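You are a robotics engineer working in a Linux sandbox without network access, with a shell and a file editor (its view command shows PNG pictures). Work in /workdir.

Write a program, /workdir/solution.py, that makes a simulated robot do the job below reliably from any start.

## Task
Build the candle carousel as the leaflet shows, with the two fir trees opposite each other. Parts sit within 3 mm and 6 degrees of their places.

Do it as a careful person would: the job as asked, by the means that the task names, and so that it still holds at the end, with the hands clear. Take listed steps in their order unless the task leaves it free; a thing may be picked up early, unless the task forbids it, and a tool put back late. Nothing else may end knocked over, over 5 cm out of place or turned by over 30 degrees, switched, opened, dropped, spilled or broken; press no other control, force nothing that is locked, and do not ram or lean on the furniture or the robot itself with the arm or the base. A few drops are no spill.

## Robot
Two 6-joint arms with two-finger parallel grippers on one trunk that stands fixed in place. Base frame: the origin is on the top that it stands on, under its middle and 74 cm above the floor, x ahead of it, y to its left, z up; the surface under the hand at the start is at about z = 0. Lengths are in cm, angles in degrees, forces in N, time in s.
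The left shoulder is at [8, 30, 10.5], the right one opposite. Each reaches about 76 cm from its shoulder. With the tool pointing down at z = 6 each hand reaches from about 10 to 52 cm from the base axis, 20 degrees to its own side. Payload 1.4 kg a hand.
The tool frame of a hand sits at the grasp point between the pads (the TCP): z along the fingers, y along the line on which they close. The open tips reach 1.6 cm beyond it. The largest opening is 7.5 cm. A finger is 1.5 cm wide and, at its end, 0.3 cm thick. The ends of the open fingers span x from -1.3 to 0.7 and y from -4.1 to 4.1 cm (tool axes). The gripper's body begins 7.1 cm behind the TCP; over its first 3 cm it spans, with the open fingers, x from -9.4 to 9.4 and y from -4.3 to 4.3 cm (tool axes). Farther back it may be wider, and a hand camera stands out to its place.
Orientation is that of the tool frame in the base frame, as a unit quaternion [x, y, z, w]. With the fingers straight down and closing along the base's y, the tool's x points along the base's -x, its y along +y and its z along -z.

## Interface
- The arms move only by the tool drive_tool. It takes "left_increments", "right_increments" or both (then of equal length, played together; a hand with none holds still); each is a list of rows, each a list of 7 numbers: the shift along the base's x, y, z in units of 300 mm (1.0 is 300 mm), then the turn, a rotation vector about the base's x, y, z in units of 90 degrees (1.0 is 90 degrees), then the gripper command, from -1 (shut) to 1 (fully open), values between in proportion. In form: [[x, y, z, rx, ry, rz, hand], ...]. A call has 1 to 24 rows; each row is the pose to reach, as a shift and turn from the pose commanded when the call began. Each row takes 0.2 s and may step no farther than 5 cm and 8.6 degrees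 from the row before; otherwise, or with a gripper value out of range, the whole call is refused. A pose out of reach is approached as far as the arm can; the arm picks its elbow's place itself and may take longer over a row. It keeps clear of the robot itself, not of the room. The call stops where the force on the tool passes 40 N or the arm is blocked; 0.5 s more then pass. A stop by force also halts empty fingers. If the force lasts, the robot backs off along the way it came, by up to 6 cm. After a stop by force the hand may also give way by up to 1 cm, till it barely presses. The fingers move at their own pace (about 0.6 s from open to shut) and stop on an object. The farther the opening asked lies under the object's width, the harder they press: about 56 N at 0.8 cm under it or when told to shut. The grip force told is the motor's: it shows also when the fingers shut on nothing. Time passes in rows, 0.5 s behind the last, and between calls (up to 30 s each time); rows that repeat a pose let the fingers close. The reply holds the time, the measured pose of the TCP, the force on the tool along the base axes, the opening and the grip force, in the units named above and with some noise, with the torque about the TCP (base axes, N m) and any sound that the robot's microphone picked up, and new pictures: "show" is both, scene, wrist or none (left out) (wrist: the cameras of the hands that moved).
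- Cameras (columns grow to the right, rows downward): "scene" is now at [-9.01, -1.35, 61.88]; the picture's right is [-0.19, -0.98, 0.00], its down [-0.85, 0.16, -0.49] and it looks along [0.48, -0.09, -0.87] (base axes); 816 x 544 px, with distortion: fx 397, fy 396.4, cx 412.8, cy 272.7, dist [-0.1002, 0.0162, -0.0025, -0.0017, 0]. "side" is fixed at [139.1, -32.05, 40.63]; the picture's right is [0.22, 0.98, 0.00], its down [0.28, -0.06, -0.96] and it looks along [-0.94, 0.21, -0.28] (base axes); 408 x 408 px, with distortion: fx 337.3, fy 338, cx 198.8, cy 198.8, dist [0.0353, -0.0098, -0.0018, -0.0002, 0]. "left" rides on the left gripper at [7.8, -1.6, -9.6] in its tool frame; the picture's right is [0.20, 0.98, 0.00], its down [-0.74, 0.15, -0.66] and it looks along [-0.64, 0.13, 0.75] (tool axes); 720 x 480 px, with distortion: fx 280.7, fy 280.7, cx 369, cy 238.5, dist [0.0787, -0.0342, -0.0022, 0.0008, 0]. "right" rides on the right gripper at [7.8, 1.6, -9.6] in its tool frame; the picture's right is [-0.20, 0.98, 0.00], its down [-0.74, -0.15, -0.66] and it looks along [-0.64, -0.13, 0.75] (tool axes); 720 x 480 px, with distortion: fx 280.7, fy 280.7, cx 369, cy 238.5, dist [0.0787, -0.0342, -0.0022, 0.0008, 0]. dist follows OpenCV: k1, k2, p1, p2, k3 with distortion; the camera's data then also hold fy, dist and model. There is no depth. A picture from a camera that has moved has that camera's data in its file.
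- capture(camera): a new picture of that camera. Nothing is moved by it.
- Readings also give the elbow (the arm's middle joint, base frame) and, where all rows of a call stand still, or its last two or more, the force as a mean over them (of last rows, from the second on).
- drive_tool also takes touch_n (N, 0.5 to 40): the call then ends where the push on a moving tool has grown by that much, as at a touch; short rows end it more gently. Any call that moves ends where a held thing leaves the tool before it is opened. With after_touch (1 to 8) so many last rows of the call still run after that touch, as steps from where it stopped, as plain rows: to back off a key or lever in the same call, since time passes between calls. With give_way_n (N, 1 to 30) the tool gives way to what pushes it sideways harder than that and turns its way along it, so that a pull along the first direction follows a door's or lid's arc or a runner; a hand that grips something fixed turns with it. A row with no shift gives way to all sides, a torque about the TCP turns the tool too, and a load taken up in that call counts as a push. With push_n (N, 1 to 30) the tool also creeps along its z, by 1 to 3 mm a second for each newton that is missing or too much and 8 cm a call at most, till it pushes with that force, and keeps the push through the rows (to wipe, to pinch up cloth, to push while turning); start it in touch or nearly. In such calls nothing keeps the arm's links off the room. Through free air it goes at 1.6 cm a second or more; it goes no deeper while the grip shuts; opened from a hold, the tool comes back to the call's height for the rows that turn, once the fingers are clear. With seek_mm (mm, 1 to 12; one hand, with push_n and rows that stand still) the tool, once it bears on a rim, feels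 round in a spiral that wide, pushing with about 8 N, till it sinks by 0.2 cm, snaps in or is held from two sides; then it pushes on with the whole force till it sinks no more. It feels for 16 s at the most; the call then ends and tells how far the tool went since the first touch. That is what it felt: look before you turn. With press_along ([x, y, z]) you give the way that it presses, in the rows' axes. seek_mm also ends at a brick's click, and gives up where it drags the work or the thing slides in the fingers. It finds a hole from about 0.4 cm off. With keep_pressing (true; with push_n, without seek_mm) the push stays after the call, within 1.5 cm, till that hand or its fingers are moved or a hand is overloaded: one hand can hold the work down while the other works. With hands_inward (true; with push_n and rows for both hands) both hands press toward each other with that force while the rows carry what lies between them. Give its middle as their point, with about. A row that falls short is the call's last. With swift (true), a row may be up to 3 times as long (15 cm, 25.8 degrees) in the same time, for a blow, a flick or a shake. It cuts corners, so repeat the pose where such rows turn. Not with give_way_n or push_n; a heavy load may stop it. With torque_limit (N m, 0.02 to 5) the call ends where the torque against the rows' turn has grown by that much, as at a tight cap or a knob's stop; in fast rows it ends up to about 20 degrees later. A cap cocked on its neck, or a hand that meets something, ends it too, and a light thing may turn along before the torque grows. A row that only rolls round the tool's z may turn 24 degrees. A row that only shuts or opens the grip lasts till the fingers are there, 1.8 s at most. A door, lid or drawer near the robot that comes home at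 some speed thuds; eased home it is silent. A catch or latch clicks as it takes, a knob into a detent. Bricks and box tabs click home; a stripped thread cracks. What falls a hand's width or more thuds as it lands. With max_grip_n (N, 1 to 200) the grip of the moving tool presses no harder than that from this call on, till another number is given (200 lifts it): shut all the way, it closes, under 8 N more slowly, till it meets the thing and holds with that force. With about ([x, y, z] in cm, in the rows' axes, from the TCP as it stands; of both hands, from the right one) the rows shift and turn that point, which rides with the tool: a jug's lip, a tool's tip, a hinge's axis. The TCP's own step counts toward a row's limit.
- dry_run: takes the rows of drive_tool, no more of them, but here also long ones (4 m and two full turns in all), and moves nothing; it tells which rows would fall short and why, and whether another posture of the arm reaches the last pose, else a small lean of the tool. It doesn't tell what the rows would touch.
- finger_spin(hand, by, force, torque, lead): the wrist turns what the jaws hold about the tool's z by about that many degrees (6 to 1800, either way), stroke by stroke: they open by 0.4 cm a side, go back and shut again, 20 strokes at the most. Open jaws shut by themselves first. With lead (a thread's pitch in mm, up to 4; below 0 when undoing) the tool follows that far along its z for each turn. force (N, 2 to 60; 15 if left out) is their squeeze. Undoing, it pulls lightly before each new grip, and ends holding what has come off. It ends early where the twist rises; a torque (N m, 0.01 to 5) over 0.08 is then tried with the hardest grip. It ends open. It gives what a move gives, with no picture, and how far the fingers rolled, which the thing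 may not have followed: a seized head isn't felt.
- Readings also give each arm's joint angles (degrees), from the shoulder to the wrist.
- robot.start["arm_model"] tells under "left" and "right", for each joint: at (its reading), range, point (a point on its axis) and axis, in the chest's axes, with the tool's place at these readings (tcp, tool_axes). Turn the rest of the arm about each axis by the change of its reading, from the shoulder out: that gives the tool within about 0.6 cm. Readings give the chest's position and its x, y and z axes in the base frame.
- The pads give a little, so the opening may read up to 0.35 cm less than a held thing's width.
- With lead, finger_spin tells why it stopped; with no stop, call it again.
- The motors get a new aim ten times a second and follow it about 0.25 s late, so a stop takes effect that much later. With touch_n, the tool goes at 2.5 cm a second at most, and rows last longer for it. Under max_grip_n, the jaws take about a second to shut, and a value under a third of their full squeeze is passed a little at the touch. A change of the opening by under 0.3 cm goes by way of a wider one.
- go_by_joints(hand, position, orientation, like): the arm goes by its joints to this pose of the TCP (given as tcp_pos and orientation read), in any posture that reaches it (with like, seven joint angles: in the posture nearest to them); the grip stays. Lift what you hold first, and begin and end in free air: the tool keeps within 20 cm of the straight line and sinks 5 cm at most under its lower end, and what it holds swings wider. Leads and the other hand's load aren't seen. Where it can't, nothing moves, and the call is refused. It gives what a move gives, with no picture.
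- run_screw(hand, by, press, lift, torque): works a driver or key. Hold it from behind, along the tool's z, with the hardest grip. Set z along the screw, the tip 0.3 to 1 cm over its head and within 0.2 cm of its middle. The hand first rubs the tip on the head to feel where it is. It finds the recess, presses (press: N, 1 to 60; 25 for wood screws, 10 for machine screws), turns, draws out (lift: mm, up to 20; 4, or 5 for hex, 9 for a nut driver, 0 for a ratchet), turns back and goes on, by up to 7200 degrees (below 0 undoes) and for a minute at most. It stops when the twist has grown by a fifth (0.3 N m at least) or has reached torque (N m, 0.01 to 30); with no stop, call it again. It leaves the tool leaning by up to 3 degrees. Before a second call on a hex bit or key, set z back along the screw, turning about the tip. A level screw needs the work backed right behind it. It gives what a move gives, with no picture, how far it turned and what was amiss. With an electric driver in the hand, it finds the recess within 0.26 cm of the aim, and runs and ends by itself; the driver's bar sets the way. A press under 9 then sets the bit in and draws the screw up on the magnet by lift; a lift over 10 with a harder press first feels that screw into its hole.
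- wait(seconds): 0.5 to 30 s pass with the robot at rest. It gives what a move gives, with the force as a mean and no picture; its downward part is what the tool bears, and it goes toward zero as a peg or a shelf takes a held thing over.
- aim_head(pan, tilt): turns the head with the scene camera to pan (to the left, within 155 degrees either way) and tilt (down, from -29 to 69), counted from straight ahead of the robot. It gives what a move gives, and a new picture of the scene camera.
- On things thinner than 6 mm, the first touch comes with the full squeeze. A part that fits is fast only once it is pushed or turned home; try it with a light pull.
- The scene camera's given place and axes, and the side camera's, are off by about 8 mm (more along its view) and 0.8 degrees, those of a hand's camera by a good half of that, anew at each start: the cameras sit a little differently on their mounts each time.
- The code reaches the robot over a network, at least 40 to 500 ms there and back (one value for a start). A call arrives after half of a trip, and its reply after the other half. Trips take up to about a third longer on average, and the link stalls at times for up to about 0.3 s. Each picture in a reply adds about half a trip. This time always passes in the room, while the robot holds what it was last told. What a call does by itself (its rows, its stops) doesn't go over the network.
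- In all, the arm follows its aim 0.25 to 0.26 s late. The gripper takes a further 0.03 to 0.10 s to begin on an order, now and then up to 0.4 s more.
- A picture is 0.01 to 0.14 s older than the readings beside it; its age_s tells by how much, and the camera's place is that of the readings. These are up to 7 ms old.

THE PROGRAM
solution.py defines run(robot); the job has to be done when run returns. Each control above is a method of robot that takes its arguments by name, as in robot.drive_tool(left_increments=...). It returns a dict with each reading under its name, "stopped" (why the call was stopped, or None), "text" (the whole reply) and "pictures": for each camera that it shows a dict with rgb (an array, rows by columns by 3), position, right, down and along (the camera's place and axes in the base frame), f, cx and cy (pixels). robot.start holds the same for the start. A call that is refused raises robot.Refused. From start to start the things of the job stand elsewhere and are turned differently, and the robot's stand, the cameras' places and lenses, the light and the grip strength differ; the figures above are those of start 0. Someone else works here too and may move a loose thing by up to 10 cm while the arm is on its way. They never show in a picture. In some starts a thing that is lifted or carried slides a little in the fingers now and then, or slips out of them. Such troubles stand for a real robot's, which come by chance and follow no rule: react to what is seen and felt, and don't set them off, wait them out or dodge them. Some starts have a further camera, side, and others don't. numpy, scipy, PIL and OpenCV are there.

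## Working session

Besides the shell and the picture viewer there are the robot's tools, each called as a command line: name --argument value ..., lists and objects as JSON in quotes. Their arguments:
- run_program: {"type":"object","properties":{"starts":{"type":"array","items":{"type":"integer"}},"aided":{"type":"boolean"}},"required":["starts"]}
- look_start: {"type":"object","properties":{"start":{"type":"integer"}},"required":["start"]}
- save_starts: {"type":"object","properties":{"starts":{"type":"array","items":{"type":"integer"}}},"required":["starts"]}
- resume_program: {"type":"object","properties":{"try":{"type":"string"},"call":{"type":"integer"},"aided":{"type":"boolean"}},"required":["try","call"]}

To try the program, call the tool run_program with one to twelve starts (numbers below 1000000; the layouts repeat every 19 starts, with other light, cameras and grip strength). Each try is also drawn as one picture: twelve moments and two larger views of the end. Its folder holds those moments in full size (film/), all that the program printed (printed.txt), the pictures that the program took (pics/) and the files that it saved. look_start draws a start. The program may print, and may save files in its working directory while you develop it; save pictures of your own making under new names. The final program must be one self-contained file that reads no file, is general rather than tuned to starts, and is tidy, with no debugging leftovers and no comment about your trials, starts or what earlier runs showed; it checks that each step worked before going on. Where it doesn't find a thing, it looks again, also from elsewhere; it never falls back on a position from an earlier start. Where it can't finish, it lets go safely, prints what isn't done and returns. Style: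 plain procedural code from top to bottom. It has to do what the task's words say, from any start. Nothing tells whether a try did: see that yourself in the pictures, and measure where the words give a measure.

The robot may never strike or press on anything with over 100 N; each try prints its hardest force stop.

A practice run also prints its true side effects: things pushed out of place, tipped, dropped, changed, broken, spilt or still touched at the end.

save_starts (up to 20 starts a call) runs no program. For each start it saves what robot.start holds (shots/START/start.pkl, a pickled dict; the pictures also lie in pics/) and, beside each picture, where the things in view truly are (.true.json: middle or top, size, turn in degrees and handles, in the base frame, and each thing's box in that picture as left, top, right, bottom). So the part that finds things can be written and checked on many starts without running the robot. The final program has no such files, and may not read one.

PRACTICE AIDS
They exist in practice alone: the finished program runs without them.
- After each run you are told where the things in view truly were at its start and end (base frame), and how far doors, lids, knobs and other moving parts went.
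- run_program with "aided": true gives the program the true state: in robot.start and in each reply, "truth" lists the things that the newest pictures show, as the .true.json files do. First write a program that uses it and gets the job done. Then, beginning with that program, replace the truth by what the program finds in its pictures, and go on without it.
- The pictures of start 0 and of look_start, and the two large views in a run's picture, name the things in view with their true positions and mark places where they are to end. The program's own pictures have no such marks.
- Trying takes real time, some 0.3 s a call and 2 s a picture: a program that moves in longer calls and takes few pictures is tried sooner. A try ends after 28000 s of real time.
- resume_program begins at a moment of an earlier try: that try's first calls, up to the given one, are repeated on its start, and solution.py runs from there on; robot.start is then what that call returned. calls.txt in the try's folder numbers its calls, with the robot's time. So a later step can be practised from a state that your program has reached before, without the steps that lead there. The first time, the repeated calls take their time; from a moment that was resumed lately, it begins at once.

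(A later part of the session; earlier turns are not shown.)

```bash
cd /workdir; cat src/g_work.py
```

```text
# ---------------------------------------------------------------- taking a part

def in_the_hand(arm, shift, turn):
    """A held part slides along the pads and turns about the line between them more than otherwise."""
    return freedom(arm.load, (shift, shift / 4, shift), (turn / 3, turn, turn / 3), inverse(arm.load.T))


def play_of(thing, lean=0.5):
    """How a thing may have moved, with those under it: the base slides, the turntable and the hub turn and lean."""
    if thing.name == "mat":
        return []
    if thing.name == "base":
        return [on_the_mat(thing, 0.05, 0.2)]
    if thing.parent is None:
        return [on_the_mat(thing, 0.25)]
    if thing.name == "turntable":
        return play_of(thing.parent) + [freedom(thing, 0.02, (lean, lean, 3), pose((0, 0, 1)))]
    if thing.name == "hub":
        return play_of(thing.parent, 1.0) + [freedom(thing, 0.04, (1.5, 1.5, 3), pose((0, 0, 1.5)))]
    return play_of(thing.parent) + [freedom(thing, (0.1, 0.1, 0.3), 2)]


def look_at(job, arms, thing, more=()):
    """Look at a thing that may have turned about its axis by any angle."""
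    edges = look(job, arms, play_of(thing) + list(more))
    if thing.name in TURN_GRIPS and abs(find_turn([e.view for e in edges], thing, job.things)) > 0:
        edges = look(job, arms, play_of(thing) + list(more))
    return edges


def come_near(job, plan):
    """Bring the hand over the part and see that it is still there. Tells whether the plan still holds."""
    arm, part, near = plan.arm, plan.part, drawn_back(grasp(plan))
    make_way(job, arm, [grasp(plan), near])
    stand_offs = [raised(backed(near, back), up) for back, up in ((3, 5), (0, 7), (6, 3), (0, 4), (3, 1), (0, 0))]
    opening, around = GRIPS[part.name].opening, obstacles(job, arm)
    travel(job, arm, best_of((room_at(arm, [T], hand_balls(arm, opening), around), T) for T in stand_offs)[1], opening)
    if check_places(job):
        return False
    for closer in (True, False):
        edges = look_at(job, [arm], part)
        if is_missing(edges, part):
            seek(job, part, [edges[0].view])
            return False
        if closer:
            travel(job, arm, drawn_back(grasp(plan)))
    return True


def close_on(job, arm, name, width, force):
    set_fingers(job, arm, 0, max_grip_n=force)
    if abs(arm.gap + 0.1 - width) > 0.45:
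        raise Trouble(f"the fingers did not close on the {name}")


def take_hold(job, plan):
    """From just before it, grip the part."""
    arm, part, how = plan.arm, plan.part, GRIPS[plan.part.name]
    for within in (0.12, 0.08, 0.08):
        settle(job, arm, grasp(plan), within, tries=2)
        look(job, [arm], play_of(part))
        miss = twist_between(arm.hand.T, grasp(plan))
        if abs(miss[:3] @ arm.hand.T[:3, 1]) < 0.14 and length(miss[:3]) < 0.22 and abs(np.degrees(miss[5])) < 1.5:
            break
    close_on(job, arm, part.name, how.width, how.force)
    attach(part, arm.hand)
    part.T[1, 3] -= apply(part.T, plan.at)[1]
    arm.load = part


def lift_free(job, plan):
    """Lift the part out of its holder; twist it a little if it sticks, and leave it there if that does not help."""
    arm, part, lift = plan.arm, plan.part, GRIPS[plan.part.name].lift
    plan.origin = seat_on(part.name, job.things[0], (0, 0, 0), lift - 0.6)
    plan.origin.T, plan.heading = inverse(job.things[0].T) @ world(part), bearing(arm.hand.T[:, 1]) - 90
    for attempt in range(4):
        up = raised(arm.hand.T, lift + 0.4 - off_seat(part, plan.origin).over)
        if attempt:
            follow(job, arm, [about_z(angle, place(part)) @ pose(-place(part)) @ up for angle in (2, 3, 0, -2, -3, 0)])
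        else:
            slide(job, arm, up)
        look_at_load(job, arm, [arm], [])
        if off_seat(part, plan.origin).over > lift - 0.3:
            return
    slide(job, arm, arm.hand.T)
    let_go(job, plan, plan.origin)
    raise Trouble(f"the {part.name} sticks in its holder")


def look_at_load(job, arm, arms, freedoms):
    """Find how the part lies in the fingers, also if it has slid a long way."""
    for shift, turn in ((0.25, 3), (0.8, 12)):
        if arm.gap < GRIPS[arm.load.name].width / 3:
            raise Trouble(f"the {arm.load.name} has slipped out")
        edges = look(job, arms, freedoms + [in_the_hand(arm, shift, turn)])
        if support(edges, arm.load)[0] > 0.4:
            break
    return edges


# ---------------------------------------------------------------- setting a part in

def seat_on(name, carrier, at, top, turn=0.0, square_to=None, first=None):
    """A place for a part's origin on its carrier; top is how far it slides in to get there. A part may
    have to be threaded on to another seat first."""
    return Record(name=name, carrier=carrier, T=about_z(turn, at), top=top, square_to=square_to or carrier, first=first, part=None)


def goes_round(seat):
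    return seat.carrier.name in TURN_GRIPS and seat.T[:2, 3].any()


def aim(plan, seat, height):
    return hand_over(seat, plan.part.T, plan.put, height)


def off_seat(part, seat):
    """How far a part is beside its seat and over it (cm), and how much it is turned from it (degrees)."""
    M = inverse(seat_pose(seat)) @ world(part)
    turn = wrap(bearing(M[:, 0]), PERIODS[part.name]) * (part.name in NOT_ROUND) if part.name in PERIODS else 0
    return Record(beside=length(M[:2, 3]), over=M[2, 3], angle=np.hypot(lean(M), turn))


def is_in(part, seat):
    off = off_seat(part, seat)
    return off.beside < 0.35 and off.over < seat.top - 0.3


def look_at_seat(job, plan, seat):
    look(job, job.arms, play_of(seat.carrier) + [in_the_hand(plan.arm, 0.13, 1.7)])


def line_up(job, plan, seat):
    """Look and correct till the part hangs just over its seat."""
    for _ in range(5):
        off = off_seat(plan.part, seat)
        if off.beside < 0.1 and off.angle < 1.5 and seat.top < off.over < seat.top + 0.6:
            return
        settle(job, plan.arm, aim(plan, seat, seat.top + 0.3))
        look_at_seat(job, plan, seat)


def tip_in(job, plan, seat, late):
    """A vane's square peg has no play in its hole. So it glides in tipped on one corner, till that meets the
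    hole's corner and pushes the hub along, and is then stood upright."""
    arm = plan.arm

    def way(*stops):
        return [aim(plan, on_corner(seat, *p), 0) for a, b in zip(stops, stops[1:]) for p in np.linspace(a, b, 9)[1:]]

    high, low = (late - 1.0, -0.45, TIP), (late - 0.45, -0.15, TIP)
    for _ in range(3):
        settle(job, arm, way(low, high)[-1], 0.1, tries=2)
        look_at_seat(job, plan, seat)
        arm.lag = arm.lag + follow(job, arm, way(high, low))
        before = inverse(way(high, low)[-1]) @ arm.hand.T
        look_at_seat(job, plan, seat)
        if length(twist_between(before, inverse(way(high, low)[-1]) @ arm.hand.T)[:3]) < 0.12:
            break
    follow(job, arm, way(low, (late + 0.35, 0.28, TIP), (0.45, 0.47, 0.55 * TIP), (0.5, 0.62, 0)))
    seat.carrier.T = seat.carrier.T @ about_z(np.degrees(0.5 / HOLE_RING))


def press(job, plan, seat, height, wiggle=0.0):
    """Send the part to this height over its seat, straight or round a small circle. Tells how high it stays."""
    T = aim(plan, seat, height)
    if wiggle:
        follow(job, plan.arm, [pose((*p, 0)) @ T for p in circle(wiggle, range(0, 420, 60))] + [T])
    else:
        slide(job, plan.arm, T, step=0.3)
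    return off_seat(plan.part, seat).over


def press_home(job, plan, seat):
    """Lower the part in short steps, so that it never presses hard, and wiggle it where it sticks."""
    height = min(off_seat(plan.part, seat).over, seat.top + 0.1)
    for _ in range(5):
        target = max(height - 0.65, -0.5)
        reached = press(job, plan, seat, target)
        if reached > max(height - 0.35, 0.12):
            reached = press(job, plan, seat, target, 0.17)
        if reached > height - 0.35 or (reached < 0.12 and target < -0.25):
            return
        height = reached


def insert(job, plan, seat):
    """Bring the part on to its seat, and see that it got there. Tells whether it is at least well in."""
    for attempt, late in enumerate((0, 0, 0.1, -0.1, 0, 0.18, -0.18, 0.05, -0.05)):
        if not is_in(plan.part, seat):
            over = off_seat(plan.part, seat).over
            if over < seat.top + 0.2:
                slide(job, plan.arm, raised(plan.arm.hand.T, seat.top + 0.5 - over))
            if seat.carrier.name == "hub":
                tip_in(job, plan, seat, late)
            else:
                line_up(job, plan, seat)
        press_home(job, plan, seat)
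        look_at(job, job.arms, seat.carrier, [in_the_hand(plan.arm, 0.15, 2)])
        if is_in(plan.part, seat) and (off_seat(plan.part, seat).over < 0.18 or attempt > 3):
            return True
    return False


def let_go(job, plan, seat):
    """Ease the push, open the fingers and draw the hand back."""
    arm, part = plan.arm, plan.part
    slide(job, arm, raised(arm.hand.T, -0.15))
    set_fingers(job, arm, GRIPS[part.name].opening)
    arm.load = None
    attach(part, None if seat.carrier.name == "mat" else seat.carrier)
    slide(job, arm, drawn_back(arm.hand.T))


def set_in(job, plan, seat):
    """Carry the part to its seat, with the other hand's camera watching, and leave it there."""
    arm, first = plan.arm, seat.first or seat
    for _ in range(3):
        poses = poses_at(seat, plan.part.T, plan.put)
        make_way(job, arm, poses)
        travel(job, arm, aim(plan, first, first.top + 1.3))
        watch(job, other(job, arm), apply(seat_pose(first), (0, 0, first.top)), poses, seat.carrier.name == "hub")
        if not check_places(job):
            break
    edges = look_at_load(job, arm, job.arms, play_of(first.carrier))
    if goes_round(seat) and find_turn([e.view for e in edges], seat.carrier, job.things):
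        look(job, job.arms, play_of(seat.carrier))
    for stage in [seat.first] * bool(seat.first) + [seat]:
        if not insert(job, plan, stage):
            raise Trouble(f"the {plan.part.name} does not go in")
    let_go(job, plan, seat)


def sits(job, part, seat):
    """Look whether a part is on its seat. A vane may droop."""
    edges = look(job, job.arms, play_of(seat.carrier) + [freedom(part, (0.1, 0.1, 0.3), 2)])
    if is_missing(edges, part):
        attach(part, None)
        raise Trouble(f"the {part.name} has not stayed on its seat")
    off = off_seat(part, seat)
    return off.beside < 0.3 and off.over < 0.22 and off.angle < (9 if part.name == "vane" else 5.5)


def see_home(job, plan, seat):
    """See that the part just let go is home; if not, take hold of it again and press, without lifting it."""
    for attempt in range(3):
        if sits(job, plan.part, seat):
            plan.part.T[:3, 3] = seat.T[:3, 3] if plan.part.name == "vane" else plan.part.T[:3, 3]
            return True
        if attempt < 2:
            plan.turn = wrap(bearing(plan.arm.hand.T[:, 1]) - 90 - headings(plan.arm, plan.part.name, world(plan.part))[0])
            take_hold(job, plan)
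            insert(job, plan, seat)
            let_go(job, plan, seat)
    return False


# ---------------------------------------------------------------- turning and sliding the work

def turn_carrier(job, carrier, angle):
    """Grip the turntable or the hub at its axis, swing the hand round with it and let go of it upright."""
    height, width = TURN_GRIPS[carrier.name]

    def swing(heading, pitch, count):
        knob = apply(world(carrier), (0, 0, height))
        points = np.linspace(knob, [*place(named(job, "base")[0])[:2], knob[2]], count)
        return [grip_pose(point, heading + a, pitch) for point, a in zip(points, np.linspace(0, angle, count))]

    def options():
        for arm in sorted(job.arms, key=lambda arm: length(place(carrier) - arm.points[0])):
            for pitch in (45, 55, 35):
                for shift in (0, 15, -15):
                    heading = heading_to(arm, place(carrier)) + shift - angle / 2
                    poses = [T for G in swing(heading, pitch, 3) for T in (G, backed(G, 3))]
                    yield room_at(arm, poses, hand_balls(arm, width + 1.3), without_other_arm(job, arm, carrier)), (arm, heading, pitch, poses)

    room, (arm, heading, pitch, poses) = best_of(options())
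    if room < 0:
        raise Trouble(f"no room to turn the {carrier.name}")
    make_way(job, arm, poses)
    travel(job, arm, poses[1], width + 1.3)
    watch(job, other(job, arm), apply(world(carrier), (0, 0, DISC_TOP)), poses, carrier.name == "hub")
    look(job, job.arms, play_of(carrier))
    settle(job, arm, swing(heading, pitch, 1)[0], 0.08)
    close_on(job, arm, carrier.name, width, 15)
    follow(job, arm, swing(heading, pitch, 2 + int(abs(angle) / 4))[1:])
    carrier.T = carrier.T @ about_z(angle)
    set_fingers(job, arm, width + 1.3)
    slide(job, arm, backed(arm.hand.T, 3))
    look_at(job, job.arms, carrier)


def move_mat(job, shift, view=None):
    """Take note that the mat has slid with all that stands on it; a view tells just how far."""
    mat, loose = job.things[0], [thing for thing in job.things[1:] if thing.parent is None]
    for thing in loose:
        attach(thing, mat)
    mat.T = pose(shift) @ mat.T
    if view:
        fit([view], job.things, job.things, [on_the_mat(mat, 0.6, 1.2)])
    for thing in loose:
        attach(thing, None)


def ways_to_slide(job, shift):
    """Grips across a rack, which is fixed on the mat, each with the room that it has before and after the shift."""
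    pairs = [(arm, rack) for arm in job.arms for rack in named(job, "rack")]
    arm, rack = min(pairs, key=lambda pair: length(place(pair[1]) - pair[0].points[0]))
    straight, in_hand = heading_to(arm, place(rack)), hand_balls(arm, RACK_WIDTH + 1.4)
    for along in (3.5, -3.5, 6, -6):
        for pitch in (42, 36, 30):
            G, rooms = grip_pose(apply(rack.T, (0.92, along, 1.25)), straight + wrap(bearing(rack.T[:, 1]) - straight, 180), pitch), []
            for T, step in ((G, shift), (pose(shift) @ G, -shift)):
                rooms.append(room_at(arm, [T, raised(T, 3)], in_hand, without_other_arm(job, arm, rack)))
                move_mat(job, step)
            yield min(rooms), (arm, G)


def slide_mat(job, goal):
    """Slide the mat gently, with all that stands on it, till its middle is at the goal."""
    for _ in range(3):
        shift = (goal - place(job.things[0])) * [1, 1, 0]
        if length(shift) < 1.2:
            return
        go_to_rest(job)
        check_places(job)
        room, (arm, G) = best_of(ways_to_slide(job, shift))
        if room < 0.2:
            raise Trouble("no room to slide the mat")
        travel(job, arm, raised(G, 3), RACK_WIDTH + 1.4)
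        look(job, [arm])
        settle(job, arm, G, 0.12, tries=2)
        close_on(job, arm, "rack", RACK_WIDTH, 40)
        start, beyond = arm.hand.T, np.zeros(3)
        for _ in range(3):
            follow(job, arm, pose_line(arm.hand.T if not beyond.any() else last, pose(shift + beyond) @ start, 0.35))
            last, short = pose(shift + beyond) @ start, (start[:3, 3] + shift - place(arm.hand)) * [1, 1, 0]
            beyond = beyond + short * min(1, 1.5 / length(short))
            if length(short) < 0.4:
                break
        slide(job, arm, arm.hand.T, 0.35)
        move_mat(job, (place(arm.hand) - start[:3, 3]) * [1, 1, 0])
        set_fingers(job, arm, RACK_WIDTH + 1.4)
        slide(job, arm, raised(arm.hand.T, 3))
        move_mat(job, np.zeros(3), capture(job, job.head))
    if length((goal - place(job.things[0]))[:2]) > 2.5:
        raise Trouble("the mat does not slide")
```

```bash
cd /workdir; cat src/h_main.py; cat src/f_plan.py
```

```text
# ---------------------------------------------------------------- the job

def steps_of(job):
    """The seats of the leaflet's steps, in its order."""
    base, turntable, hub = (named(job, name)[0] for name in ("base", "turntable", "hub"))
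    spindle = seat_on("crossbar", turntable, (0, 0, 16.45), 0.65, square_to=base)
    return [
        [seat_on("turntable", base, (0, 0, 2.41), 1.68)],
        [seat_on(name, turntable, (*peg, DISC_TOP), 0.72) for name, peg in zip(("tree", "snowman", "tree", "toadstool"), PEGS)],
        [seat_on("candle", base, (*cup, 2.38), 1.45) for cup in CUPS],
        [seat_on("pillar", base, (*socket, 2.58), 1.2) for socket in SOCKETS],
        [seat_on("crossbar", base, (0, 0, 15.3), 1.2, first=spindle)],
        [seat_on("hub", turntable, (0, 0, 15.57), 1.5)],
        [seat_on("vane", hub, (*circle(HOLE_RING, [turn])[0], 1.6), 0.94, turn) for turn in range(0, 360, 60)],
    ]


def waiting_parts(job, name):
    """The parts of this kind that have no seat yet, the nearest to an arm first."""
    parts = [part for part in named(job, name) if not any(seat.part is part for step in job.steps for seat in step)]
    return sorted(parts, key=lambda part: min(length(place(part) - arm.points[0]) for arm in job.arms))


def turn_toward(arm, seat):
    """The angle by which a seat's carrier has to be turned for the seat to face the arm."""
    centre = place(seat.carrier)
    return wrap(heading_to(arm, centre) + 180 - bearing(seat_pose(seat)[:3, 3] - centre))


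def choose(job, seats):
    """The plan for filling one of these seats next: the hardest one, or one that is soon turned to face an arm."""
    if goes_round(seats[0]):
        plans = {(arm, name): plan_carry(job, arm, waiting_parts(job, name)[0]) for arm in job.arms for name in {s.name for s in seats}}
        arm, seat = max(((arm, seat) for arm in job.arms for seat in seats),
                        key=lambda pair: plans[pair[0], pair[1].name].merit - abs(turn_toward(*pair)) / 150)
        for _ in range(3):
            if abs(turn_toward(arm, seat)) > 22:
                turn_carrier(job, seat.carrier, np.clip(turn_toward(arm, seat), -95, 95))
        return plan_carry(job, arm, plans[arm, seat.name].part, seat)
    parts = waiting_parts(job, seats[0].name)
    hardest = min((best_plan(plan_carry(job, arm, parts[0], seat) for arm in job.arms) for seat in seats), key=lambda plan: plan.merit)
    return best_plan([hardest] + [plan_carry(job, arm, part, hardest.seat) for arm in job.arms for part in parts[1:]])


def recover(job, plan):
    """After a step that failed: put back what is still held, free the hands, and find what got away."""
    for arm in job.arms:
        part = arm.load
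        if part and arm.gap > GRIPS[part.name].width / 3:
            plan.put = plan.heading
            slide(job, arm, raised(arm.hand.T, 2))
            set_in(job, plan, plan.origin)
        elif arm.opening == 0:
            arm.load = None
            set_fingers(job, arm, min(OPEN, arm.gap + 2))
            slide(job, arm, drawn_back(arm.hand.T))
            if part:
                attach(part, None)
                seek(job, part, [capture(job, job.head)])


def fill_a_seat(job, seats):
    """Fill one of these seats, with several tries."""
    for _ in range(6):
        plan = None
        try:
            plan = choose(job, seats)
            seat = plan.seat
            if plan.room < 0.2:
                raise Trouble(f"no room to carry the {plan.part.name}")
            if not come_near(job, plan):
                continue
            take_hold(job, plan)
            lift_free(job, plan)
            set_in(job, plan, seat)
            if not see_home(job, plan, seat):
                print(f"The {seat.name} does not sit quite right.")
            seat.part = plan.part
            return
        except Trouble as trouble:
            print("Trying again:", trouble)
            job.failed += [(plan.part, plan.arm, plan.pitch)] if plan else []
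            recover(job, plan)
    raise Trouble(f"no {seats[0].name} could be set in")


def bring_vanes_near(job):
    """A vane comes out of its rack only with the hand square to it. If an arm can't get at each of them that way,
    slide the mat along its length, so that the racks come nearer."""
    vanes, mat = waiting_parts(job, "vane"), job.things[0]
    if min(best_plan(plan_carry(job, arm, vane) for arm in job.arms).room for vane in vanes[-1:]) < 0.4:
        along = mat.T[:3, 0] * np.sign(mat.T[:3, 0] @ (place(mat) - place(vanes[-1])))
        slide_mat(job, place(mat) + 8 * along)


def build(job):
    for step in job.steps:
        if step[0].name == "vane" and step[0].part is None:
            bring_vanes_near(job)
        while any(seat.part is None for seat in step):
            fill_a_seat(job, [seat for seat in step if seat.part is None])


def begin(robot):
    job = Record(robot=robot, things=[], fixtures=[node("post", FORMS["post"])], head=node("scene"), steps=[], failed=[],
                 arms=[make_arm(robot.start, side) for side in ("left", "right")])
    take_reading(job, robot.start)
    return job


def run(robot):
    job = begin(robot)
    try:
        survey(job)
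        job.steps = steps_of(job)
        build(job)
        go_to_rest(job)
        print("The carousel is built.")
    except Trouble as trouble:
        print("Not finished:", trouble)


# ---------------------------------------------------------------- planning a grip and a view

# The point of the pads that is put on a part's grip point.
PAD = np.array([0.2, 0, 0.9])


def grip(height, width, pitches, force=25, lift=2.0, spread=0.8):
    """How high a part is gripped, its width there, the hand's pitches, and how far it is lifted to come free."""
    return Record(height=height, width=width, pitches=pitches, force=force, lift=lift, opening=width + 2 * spread)


GRIPS = dict(
    turntable=grip(7.5, 1.5, (55, 60), force=35, lift=3.0),
    tree=grip(1.45, 2.44, (48, 44, 52), spread=0.6),
    snowman=grip(1.45, 2.38, (48, 44, 52), spread=0.6),
    toadstool=grip(1.45, 2.5, (48, 44, 52), spread=0.6),
    candle=grip(4.0, 1.4, (35, 25, 45, 52)),
    pillar=grip(7.5, 1.5, (35, 45, 25, 55)),
    crossbar=grip(1.0, 2.4, (45, 40, 35, 50), force=35, spread=0.7),
    hub=grip(3.55, 1.58, (35, 45, 52), force=35),
    vane=grip(1.95, 1.16, (48, 44, 52, 40), force=45, spread=0.6, lift=1.5),
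)
# The parts that are not round, and the places along them at which they may be gripped.
NOT_ROUND = dict(crossbar=(0, 2, -2, 4, -4), vane=(1.0, 1.9, 2.7))
# Degrees by which a vane is tipped both ways, so that a corner of its peg leads.
TIP = 14
# The height and the width at which the turntable and the hub are gripped to be turned.
TURN_GRIPS = dict(turntable=(8.4, 1.5), hub=(4.45, 1.58))
PLENTY = 1.6


def grip_pose(point, heading, pitch):
    return tool_pose(point, heading, pitch) @ pose(-PAD)


def drawn_back(T):
    return raised(backed(T, 2.5), 1.5)


def seat_pose(seat):
    return pose(apply(world(seat.carrier), seat.T[:3, 3]), world(seat.square_to)[:3, :3] @ seat.T[:3, :3])


def hand_over(seat, hold, heading, height):
    """The hand's pose, about this heading, that has a part held in the pose hold so high over the seat."""
    S, hand = seat_pose(seat) @ pose((0, 0, height)), inverse(hold)
    turn = heading + 90 - bearing(S[:, 0]) - bearing(hand[:, 1])
    if seat.name in NOT_ROUND:
        turn -= wrap(turn, PERIODS[seat.name])
    return S @ about_z(turn) @ hand


def on_corner(seat, past, depth, tip):
    """A vane's seat with the peg tipped on one corner, which is so deep in the hole and so far past the hole's corner."""
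    corner = np.array([-VANE_PEG, VANE_PEG, 0])
    T = seat.T @ pose(corner + [-past, 0, seat.top - depth], turned(np.radians([-tip, -tip, 0]))) @ pose(-corner)
    return Record(**dict(vars(seat), T=about_z(np.degrees(past / HOLE_RING)) @ T))


def poses_at(seat, hold, heading):
    """The poses that the hand goes through at a seat."""
    G = hand_over(seat, hold, heading, 0)
    poses = [hand_over(seat, hold, heading, seat.top), G, drawn_back(G), raised(G, (seat.first or seat).top + 1.3)]
    if seat.name == "vane":
        poses[:1] = [hand_over(on_corner(seat, past, depth, TIP), hold, heading, 0) for past, depth in ((-1, -0.4), (0.3, 0.3))]
    return poses


def headings(arm, name, T):
    """The headings from which the arm might grip a part that is at T, the most natural first."""
    straight = heading_to(arm, T[:3, 3])
    if name in NOT_ROUND:
        return [straight + wrap(bearing(T[:, 0]) + 180 - straight, PERIODS[name])]
    return straight + np.array([0, 12, -12, 24, -24, 36, -36, 48, -48, 60, -60])


def room_at(arm, poses, in_hand, around):
    """The arm's least clearance in these tool poses, where the fingers need less; far below zero if one is out of reach."""
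    least, fingers = 3.0, 2 * len(FINGER_BALLS)
    for T in poses:
        q = joints_for(arm, T)
        if q is None:
            return -9.0
        least = min(least, 2.5 * clearance(moved_balls(T, in_hand[:fingers]), around), room_in(arm, q, in_hand[fingers:], around),
                    np.abs(q[:, None] - arm.limits).min() / 10)
    return least


def without_other_arm(job, arm, but=None):
    return obstacles(job, arm, but)[0], np.array([[0, 0, -99.0, 0]])


def best_of(options):
    """Of (room, choice) pairs in order of preference: the first with plenty of room, or else about the roomiest."""
    best = (-99, None)
    for rank, (room, choice) in enumerate(options):
        best = max(best, (min(room, PLENTY) - 0.02 * rank, choice), key=lambda option: option[0])
        if room >= PLENTY:
            break
    return best


def grasp(plan):
    """The hand's pose for taking the part where it now stands."""
    W = world(plan.part)
    return grip_pose(apply(W, plan.at), headings(plan.arm, plan.part.name, W)[0] + plan.turn, plan.pitch)


def ways_to_take(job, arm, part, pitch):
    """Plans for taking the part with this arm and pitch, each with the room that it has."""
    how, around = GRIPS[part.name], without_other_arm(job, arm, part)
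    options = np.array(headings(arm, part.name, world(part)))
    for along in NOT_ROUND.get(part.name, [0]):
        for turn in options - options[0]:
            plan = Record(arm=arm, part=part, pitch=pitch, at=np.array([along, 0, how.height]), turn=turn)
            G = grasp(plan)
            yield room_at(arm, [G, drawn_back(G), raised(G, how.lift)], hand_balls(arm, how.opening), around), plan


def ways_to_set(job, plan, seat):
    """Headings for setting the part at its seat, each with the room that it has."""
    arm, hold = plan.arm, inverse(grasp(plan)) @ world(plan.part)
    in_hand, around = hand_balls(arm, GRIPS[plan.part.name].opening), without_other_arm(job, arm, plan.part)
    for heading in headings(arm, plan.part.name, seat_pose(seat)):
        yield room_at(arm, poses_at(seat, hold, heading)[seat.name != "vane":], in_hand, around), heading


def plan_carry(job, arm, part, seat=None):
    """Choose pitch and headings for taking the part with this arm and, if a seat is given, for setting it there.
    A long reach counts against a plan, and so do its earlier failures."""
    plans = []
    for pitch in GRIPS[part.name].pitches:
        take_room, plan = best_of(ways_to_take(job, arm, part, pitch))
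        set_room, plan.put = best_of(ways_to_set(job, plan, seat)) if seat and take_room > 0 else (take_room, None)
        plan.seat, plan.room = seat, min(take_room, set_room)
        plan.merit = (plan.room + 0.2 * (take_room + set_room) - 0.02 * len(plans) - 0.4 * job.failed.count((part, arm, pitch))
                      - 0.005 * length(place(part) - arm.points[0]))
        plans.append(plan)
    return best_plan(plans)


def best_plan(plans):
    return max(plans, key=lambda plan: plan.merit)


def busy_space(job, arm, poses):
    """The obstacles for the other arm while this one goes from where it is through the poses."""
    postures = [q for q in [arm.q] + [joints_for(arm, T) for T in poses] if q is not None]
    return obstacles(job, arm)[0], np.vstack([arm_balls(arm, q, hand_balls(arm, arm.opening + 2.5, held(arm))) for q in postures])


def watch(job, arm, spot, poses, from_above=False):
    """Bring this hand's camera where it sees the spot while the other hand is in those poses."""
    worker, ghost = other(job, arm), node("ghost", PALM, None, poses[0])
    around = busy_space(job, worker, poses)
    hiding = around[0] + [ghost] + [node("ghost", finger.form, ghost, finger.T) for finger in worker.fingers]
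    first_sight = unit((spot - apply(poses[0], worker.camera.T[:3, 3])) * [1, 1, 0])

    def merit(T):
        C = T @ arm.camera.T
        sight, local = spot - C[:3, 3], apply(inverse(C), spot)
        aside = unit(np.cross(sight, UP))
        rays = sight + np.array([aside * a + UP * b - unit(sight) * 1.5 for a in (-1, 0, 1) for b in (-0.6, 0.2, 1)])
        own = [node("own", finger.form, None, T @ pose((0, sign * OPEN / 2, 0))) for finger, sign in zip(arm.fingers, (1, -1))]
        seen = np.mean(cast(hiding + own, C[:3, 3], unit(rays))[0] > length(rays) - 0.3)
        framed = abs(local[0]) < 0.6 * local[2] and -0.6 * local[2] < local[1] < 0.1 * local[2]
        steep = from_above * min(1, -unit(sight)[2] / 0.45)
        return framed * (2 * seen + abs(aside @ first_sight) + 1.5 * steep) - length(sight) / 30 + 0.15 * (T is arm.hand.T)

    options = [view_pose(arm, spot, turn, distance, height) for turn in (0, 15, -15, 30, -30, 45, -45)
               for distance in (17, 21, 26, 32) for height in ((6, 9, 12) if from_above else (2, 5, 9))]
    ranked = sorted([arm.hand.T] + options, key=merit, reverse=True)
    T = next((T for T in ranked if room_at(arm, [T], hand_balls(arm, OPEN), around) > 1.8), arm.hand.T)
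    if T is not arm.hand.T or arm.opening < OPEN:
        travel(job, arm, T, OPEN)


def make_way(job, arm, poses):
    """Send the other arm to rest, or farther out, if it is in the way of these poses."""
    idle = other(job, arm)
    in_hand, around = hand_balls(idle, OPEN), busy_space(job, arm, poses)
    if clearance(balls_now(idle), ([], around[1])) < 1.5:
        outward = np.sign(idle.points[0, 1] - arm.points[0, 1])
        asides = [swung_round(idle, raised(idle.rest, up), outward * turn) for turn, up in ((0, 0), (0, 10), (20, 10), (35, 10))]
        travel(job, idle, best_of((room_at(idle, [T], in_hand, around), T) for T in asides)[1])
```

```bash
cd /workdir; cat src/d_arm.py
```

```text
# ---------------------------------------------------------------- an arm and its errors

JOINTS = [0, 1, 3, 4, 5, 6]
OPEN = 7.5
REST_HEIGHT = 28
STRAIGHT_ELBOW, FOLDED_ELBOW = 18, 155
# Degrees by which each joint trails its command, and the play of the first, which its reading does not show.
FRICTION = np.array([0.24, 0.38, 0.25, 0.25, 0.25, 0.18])
PLAY = np.array([0.13, 0, 0, 0, 0, 0])
# About how far (cm) a degree of each joint moves the hand.
LEVERS = np.array([0.8, 0.8, 0.7, 0.4, 0.3, 0.2])

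# What may be amiss: joint zeros (degrees), sag under load (degrees per N m), the arm's stand (cm), the tool (cm, degrees).
ERROR_SIZES = np.array([2.0] * 6 + [0.4] * 4 + [1.1, 1.1, 0.3] + [0.12] * 3 + [0.4] * 3)
LEFT_OVER = np.r_[[0.08] * 3, np.radians([0.15] * 3)]


class Trouble(Exception):
    """A step that did not work."""


def read_pose(reply, side):
    return pose(reply[side + "_tcp_pos"], Rotation.from_quat(reply[side + "_orientation"]).as_matrix())


def make_arm(start, side):
    model, chest = start["arm_model"][side], pose(start["chest position"], np.array(start["chest axes"]).T)
    read = read_pose(start, side)
    arm = Record(
        side=side, zero=np.array(model["at"])[JOINTS], limits=np.array(model["range"])[JOINTS],
        points=apply(chest, np.array(model["point"])[JOINTS]), axes=unit(np.array(model["axis"])[JOINTS]) @ chest[:3, :3].T,
        tool=chest @ pose(model["tcp"], Rotation.from_matrix(np.array(model["tool_axes"]).T).as_matrix()),
        errors=np.zeros(len(ERROR_SIZES)), doubt=np.eye(len(ERROR_SIZES)), sightings=[], last_miss=np.zeros(6),
        command=read, lag=np.zeros(6), opening=OPEN, load=None, hand=node(side + " hand", PALM, None, read))
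    arm.camera = node(side, None, arm.hand, inverse(read) @ camera_pose(start["pictures"][side]))
    arm.fingers = [node(side + " finger", finger_form(sign), arm.hand) for sign in (1, -1)]
    arm.q = arm.home = arm.seen_at = arm.zero
    return arm


def twist_between(A, B):
    """The shift and the turn (base axes) that take pose A to pose B."""
    return np.r_[B[:3, 3] - A[:3, 3], cv2.Rodrigues(B[:3, :3] @ A[:3, :3].T)[0].ravel()]


def twisted(T, twist):
    return pose(T[:3, 3] + twist[:3], turned(twist[3:]) @ T[:3, :3])


def chain(arm, q):
    """For these joint angles: the tool's pose, a point on each joint's axis, and the axes."""
    T, points, axes = np.eye(4), [], []
    for point, axis, angle in zip(arm.points, arm.axes, np.radians(q - arm.zero)):
        points.append(T[:3, :3] @ point + T[:3, 3])
        axes.append(T[:3, :3] @ axis)
        R = turned(axis * angle)
        T = T @ pose(point - R @ point, R)
    return T @ arm.tool, np.array(points), np.array(axes)


def jacobian(T, points, axes):
    return np.radians(np.c_[np.cross(axes, T[:3, 3] - points), axes].T)


def weight_torques(arm, q):
    """Roughly the torque (N m) that the arm's own weight puts on its four middle joints."""
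    T, points, axes = chain(arm, q)
    centres = np.array([points[1:3].mean(0), points[2:4].mean(0), points[4], points[5], T[:3, 3] - 10 * T[:3, 2]])
    levers = np.einsum("jkx,jx->jk", np.cross(centres - points[1:5, None], -UP), axes[1:5])
    return np.triu(np.ones((4, 5))) * levers @ [1.3, 1.0, 0.45, 0.4, 0.7] * 0.0981


def modelled_pose(arm, q, torques):
    """Where the tool is by the errors learnt so far, and how that changes with each of them."""
    e = arm.errors * ERROR_SIZES
    T, points, axes = chain(arm, q + e[:6] + np.r_[0, e[6:10] * torques, 0])
    J, R = jacobian(T, points, axes), T[:3, :3]
    T = pose(e[10:13]) @ T @ pose(e[13:16], turned(np.radians(e[16:])))
    return T, np.c_[J, J[:, 1:5] * torques, np.eye(6)[:, :3], np.kron(np.diag([1, np.radians(1)]), R)] * ERROR_SIZES


def nearness(arm, q):
    return np.exp(-0.5 * (length(q - arm.seen_at) / 25) ** 2)


def true_pose(arm, q):
    """The best guess of the tool's pose; near the posture of the last look, that look counts in full."""
    return twisted(modelled_pose(arm, q, weight_torques(arm, q))[0], arm.last_miss * nearness(arm, q))


def learn_errors(arm, posture, sighted, free):
    """Take note that a picture showed the hand at a pose in a posture, and fit the arm's errors to all such sightings."""
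    basis = np.kron(np.eye(2), sighted[:3, :3]) @ free.basis
    arm.sightings.append((posture, weight_torques(arm, posture), sighted,
                          np.linalg.inv(basis @ free.doubt @ basis.T + np.diag(LEFT_OVER ** 2))))
    for _ in range(2):
        H, g = np.eye(len(arm.errors)), -arm.errors
        for q, torques, seen, weight in arm.sightings:
            T, X = modelled_pose(arm, q, torques)
            miss = twist_between(T, seen)
            weight = weight / (1 + (miss @ weight @ miss) / 30 * (len(arm.sightings) > 4))
            H, g = H + X.T @ weight @ X, g + X.T @ weight @ miss
        arm.doubt = np.linalg.inv(H)
        arm.errors = arm.errors + arm.doubt @ g
    arm.seen_at = posture
    arm.last_miss = twist_between(modelled_pose(arm, posture, weight_torques(arm, posture))[0], sighted)


def hand_freedom(arm):
    """How far the hand may be from where it is thought to be."""
    X = modelled_pose(arm, arm.q, weight_torques(arm, arm.q))[1]
    local = np.kron(np.eye(2), arm.hand.T[:3, :3].T)
    free = freedom(arm.hand, 1, 1)
    free.basis = np.linalg.cholesky(local @ (X @ arm.doubt @ X.T + np.diag(2 * LEFT_OVER) ** 2) @ local.T)
    return free


def solve_joints(arm, T, q, truly=True):
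    """Joint angles near q that bring the tool to T (truly, or as it is read), or None if there are none."""
    scale = np.array([1, 1, 1, 20, 20, 20])
    low, high = (arm.limits + truly * np.array([2, -2])).T
    low[2] = STRAIGHT_ELBOW if truly else low[2]
    for _ in range(40):
        links = chain(arm, q)
        miss = twist_between(true_pose(arm, q) if truly else links[0], T) * scale
        if length(miss) < 0.003:
            return q
        J = jacobian(*links) * scale[:, None]
        step = J.T @ np.linalg.solve(J @ J.T + 1e-4 * np.eye(6), miss)
        q, before = np.clip(q + step * min(1, 20 / np.abs(step).max()), low, high), q
        if length(q - before) < 1e-3:
            break
    return None


def heading_to(arm, point):
    return bearing(point - arm.points[0])


def joints_for(arm, T):
    """The arm's everyday posture for the true tool pose T, or None."""
    q = arm.home.copy()
    q[0] += wrap(heading_to(arm, T[:3, 3]) - heading_to(arm, arm.tool[:3, 3])) * arm.axes[0, 2]
    q[3] -= 30
    return solve_joints(arm, T, q)


def raised(T, height):
    return pose(UP * height) @ T


def backed(T, distance):
    return T @ pose((0, 0, -distance))


def swung_round(arm, T, degrees):
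    """The pose T turned about the arm's first joint."""
    return about_z(degrees, arm.points[0]) @ pose(-arm.points[0]) @ T


def tool_pose(at, heading, pitch):
    """Fingers down and closing across the heading, then raised toward it by pitch."""
    return about_z(heading, at) @ pose(rotation=turned([0, -np.radians(pitch), 0]) @ np.diag([-1.0, 1, -1]))


def take_reading(job, reply):
    job.reply = reply
    for arm in job.arms:
        rough = np.array(reply[arm.side + "_joint angles"])[JOINTS]
        exact = solve_joints(arm, read_pose(reply, arm.side), rough, truly=False)
        read = rough if exact is None else exact
        arm.q = np.clip(arm.q, read - PLAY, read + PLAY)
        arm.gap = reply[arm.side + "_finger_gap"]
        arm.hand.T = true_pose(arm, arm.q)
        for finger, sign in zip(arm.fingers, (1, -1)):
            finger.T = pose((0, sign * arm.gap / 2, 0))


# ---------------------------------------------------------------- keeping clear

def moved_balls(T, balls):
    return np.c_[apply(T, balls[:, :3]), balls[:, 3]]


def hand_balls(arm, gap, load=None):
    """Balls that stand for the gripper, its camera and a load (form and pose), in the tool frame."""
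    lens = arm.camera.T[:3, 3] * [0, 1, 0] + [8.5, 0, -10.45]
    finger = FINGER_BALLS + [0, gap / 2, 0, 0]
    parts = [finger, finger * [1, -1, 1, 1], PALM_BALLS, row_of_balls((-2, 0, -11.5), lens, 0.8), [[*lens, 1.3]]]
    if load:
        points = apply(load[1], outline(load[0], np.array([100.0, 100, 5]), 0.9)[0])
        parts.append(np.c_[points, np.zeros(len(points))])
    return np.vstack(parts)


def arm_balls(arm, q, in_hand):
    """Balls round the whole arm in the posture q: first the hand's, last the upper arm's."""
    e = arm.errors * ERROR_SIZES
    _, points, axes = chain(arm, q + e[:6])
    _, shoulder, elbow, wrist, yoke, _ = points + e[10:13]
    forearm = elbow + 6 * unit(np.cross(wrist - elbow, axes[2]))
    motor = yoke + axes[4] * np.sign((yoke - wrist) @ axes[4]) * 4
    return np.vstack([moved_balls(true_pose(arm, q), in_hand), [[*motor, 4.2]], row_of_balls(wrist, forearm, 3.5),
                      row_of_balls(forearm, elbow, 4.2), row_of_balls(elbow, shoulder, 3.6)])


def held(arm):
    return arm.load and (arm.load.form, arm.load.T)


def other(job, arm):
    return job.arms[arm is job.arms[0]]


def balls_now(arm):
    return arm_balls(arm, arm.q, hand_balls(arm, arm.gap, held(arm)))


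def obstacles(job, arm, but=None):
    """The things that this arm has to keep clear of, and the balls of the other arm."""
    things = [t for t in job.things + job.fixtures if t not in [but] + [a.load for a in job.arms]]
    return things, balls_now(other(job, arm))


def clearance(balls, around):
    """The least distance of the balls from the table and the obstacles; 3 cm stands for plenty."""
    things, others = around
    least = min(3.0, (balls[:, 2] - balls[:, 3]).min())
    for thing in things:
        p = apply(inverse(world(thing)), balls[:, :3])
        close = length(p - np.clip(p, thing.form.low, thing.form.high)) - balls[:, 3] < max(least, 0)
        if close.any():
            least = min(least, (distance_to(thing, balls[close, :3]) - balls[close, 3]).min())
    return min(least, (cdist(balls[:, :3], others[:, :3]) - balls[:, 3:] - others[:, 3]).min() - 1.5)


def room_in(arm, q, in_hand, around):
    """The arm's clearance in this posture; it also has to keep off its own shoulder."""
    balls = arm_balls(arm, q, in_hand)
    hand, own = balls[:len(in_hand)], np.r_[balls[-5:, :3], [balls[-1, :3] - 5 * UP]]
    return min(clearance(balls, around), 2 * ((cdist(hand[:, :3], own) - hand[:, 3:]).min() - 6.1), (FOLDED_ELBOW - q[2]) / 2)


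def joint_line(corners, step):
    return [corners[0]] + [q for a, b in zip(corners, corners[1:])
                           for q in np.linspace(a, b, 1 + int(np.ceil(length((b - a) * LEVERS) / step)))[1:]]


def plan_path(job, arm, goal, gap):
    """Corners of a clear way through the joints to the goal: straight, over the top, or else found at random."""
    around, in_hand, start = obstacles(job, arm), hand_balls(arm, max(gap, arm.gap), held(arm)), arm.q
    room = lambda q: room_in(arm, q, in_hand, around)
    apart = lambda a, b: length((b - a) * LEVERS)
    ends = [(start, room(start) - 0.15), (goal, room(goal) - 0.15)]
    margin = 1.5 if len(arm.sightings) > 3 else 2.9

    def clear(*corners):
        line = joint_line(corners, 1.0)[1:]
        return all(room(q) >= min([margin] + [least + 0.12 * apart(q, end) for end, least in ends]) for q in line[3::6] + line)

    def above(q):
        found = [solve_joints(arm, raised(true_pose(arm, q), height), q) for height in (3, 7)]
        return [q] + [p for p in found if p is not None] + [q - [0, rise, 0, 0, 0, 0] for rise in (6, 14)]

    def within_limits(q):
        return np.clip(q, arm.limits[:, 0] + 2, arm.limits[:, 1] - 2)

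    ways = [[start, within_limits(a), within_limits(b), goal] for a in above(start) for b in above(goal)]
    for way in sorted(ways, key=lambda way: sum(map(apart, way, way[1:]))):
        if clear(*way):
            return way
    trees, rng = ([[start]], [[goal]]), np.random.default_rng(0)
    for turn in range(1500):
        tree, facing = trees[turn % 2], trees[1 - turn % 2]
        target = within_limits(start + rng.uniform() * (goal - start) + rng.normal(size=6) * [20, 25, 25, 25, 15, 15] - [0, 10, 0, 0, 0, 0])
        way = min(tree, key=lambda way: apart(way[-1], target))
        q = way[-1] + (target - way[-1]) * min(1, rng.uniform(3, 15) / apart(way[-1], target))
        if clear(way[-1], q):
            tree.append(way + [q])
            rest = min(facing, key=lambda way: apart(way[-1], q))
            if clear(q, rest[-1]):
                way, short = (tree[-1] + rest[::-1])[::-1 if turn % 2 else 1], [start]
                while len(way) > 1:
                    way = way[next((k for k in range(len(way) - 1, 1, -1) if clear(way[0], way[k])), 1):]
                    short.append(way[0])
                return short
    raise Trouble(f"no clear way for the {arm.side} arm")


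# ---------------------------------------------------------------- moving

def play(job, arm, poses, **options):
    """Send the tool through these poses, given as they are read. Tells why it stopped short, if it did."""
    for first in range(0, len(poses), 24):
        part = poses[first:first + 24]
        grip = 2 * arm.opening / OPEN - 1
        rows = [[*map(float, twist_between(arm.command, T) / np.repeat([30, np.pi / 2], 3)), float(grip)] for T in part]
        reply = job.robot.drive_tool(**{arm.side + "_increments": rows}, show="none", **options)
        take_reading(job, reply)
        arm.command = part[-1]
        if reply["stopped"] or "out of reach" in reply["text"]:
            arm.command, arm.lag = read_pose(reply, arm.side), np.zeros(6)
            return reply["stopped"] or "out of reach"
    return None


def pose_line(A, B, step):
    twist = twist_between(A, B)
    count = int(np.ceil(max(length(twist[:3]) / step, length(twist[3:]) / np.radians(min(7, 4 * step)), 1e-9)))
    return [twisted(A, twist * k / count) for k in range(1, count + 1)]


def travel(job, arm, T, opening=None):
    """Take the hand to the true pose T by a clear way."""
    goal = joints_for(arm, T)
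    if goal is None:
        raise Trouble(f"out of the {arm.side} arm's reach")
    arm.opening = arm.opening if opening is None else opening
    poses = []
    for q in joint_line(plan_path(job, arm, goal, arm.opening), 3.0)[1:]:
        poses += pose_line((poses or [arm.command])[-1], chain(arm, q)[0], 3.5)
    arm.lag = np.zeros(6)
    stop = play(job, arm, poses + poses[-1:])
    if stop:
        raise Trouble(f"the {arm.side} arm was stopped: {stop}")


def follow(job, arm, poses):
    """Move the hand through these true poses; each joint is told a little more, to get over its friction."""
    q, lead, read = arm.q, np.zeros(6), []
    for T in poses:
        q, before = solve_joints(arm, T, q), q
        if q is None:
            raise Trouble(f"out of the {arm.side} arm's reach")
        lead = np.clip(lead + (q - before) / 0.15, -1, 1)
        read += pose_line((read or [arm.command])[-1], chain(arm, q + arm.lag + lead * FRICTION)[0], 3.5)
    stop = play(job, arm, read)
    if stop:
        raise Trouble(f"the {arm.side} arm was stopped: {stop}")
    return q - arm.q


def slide(job, arm, T, step=0.8):
    return follow(job, arm, pose_line(arm.hand.T, T, step))


def settle(job, arm, T, within=0.05, tries=3):
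    """Bring the hand to T through free air, and correct till its readings say that it is there."""
    for _ in range(tries):
        arm.lag = np.clip(arm.lag + 0.35 * slide(job, arm, T), -0.8, 0.8)
        miss = twist_between(arm.hand.T, T)
        if length(miss[:2]) < within and abs(miss[2]) < 2 * within and length(miss[3:]) < 0.15 * within:
            break


def set_fingers(job, arm, opening, **options):
    arm.opening = opening
    play(job, arm, [arm.command] * 3, **options)
```

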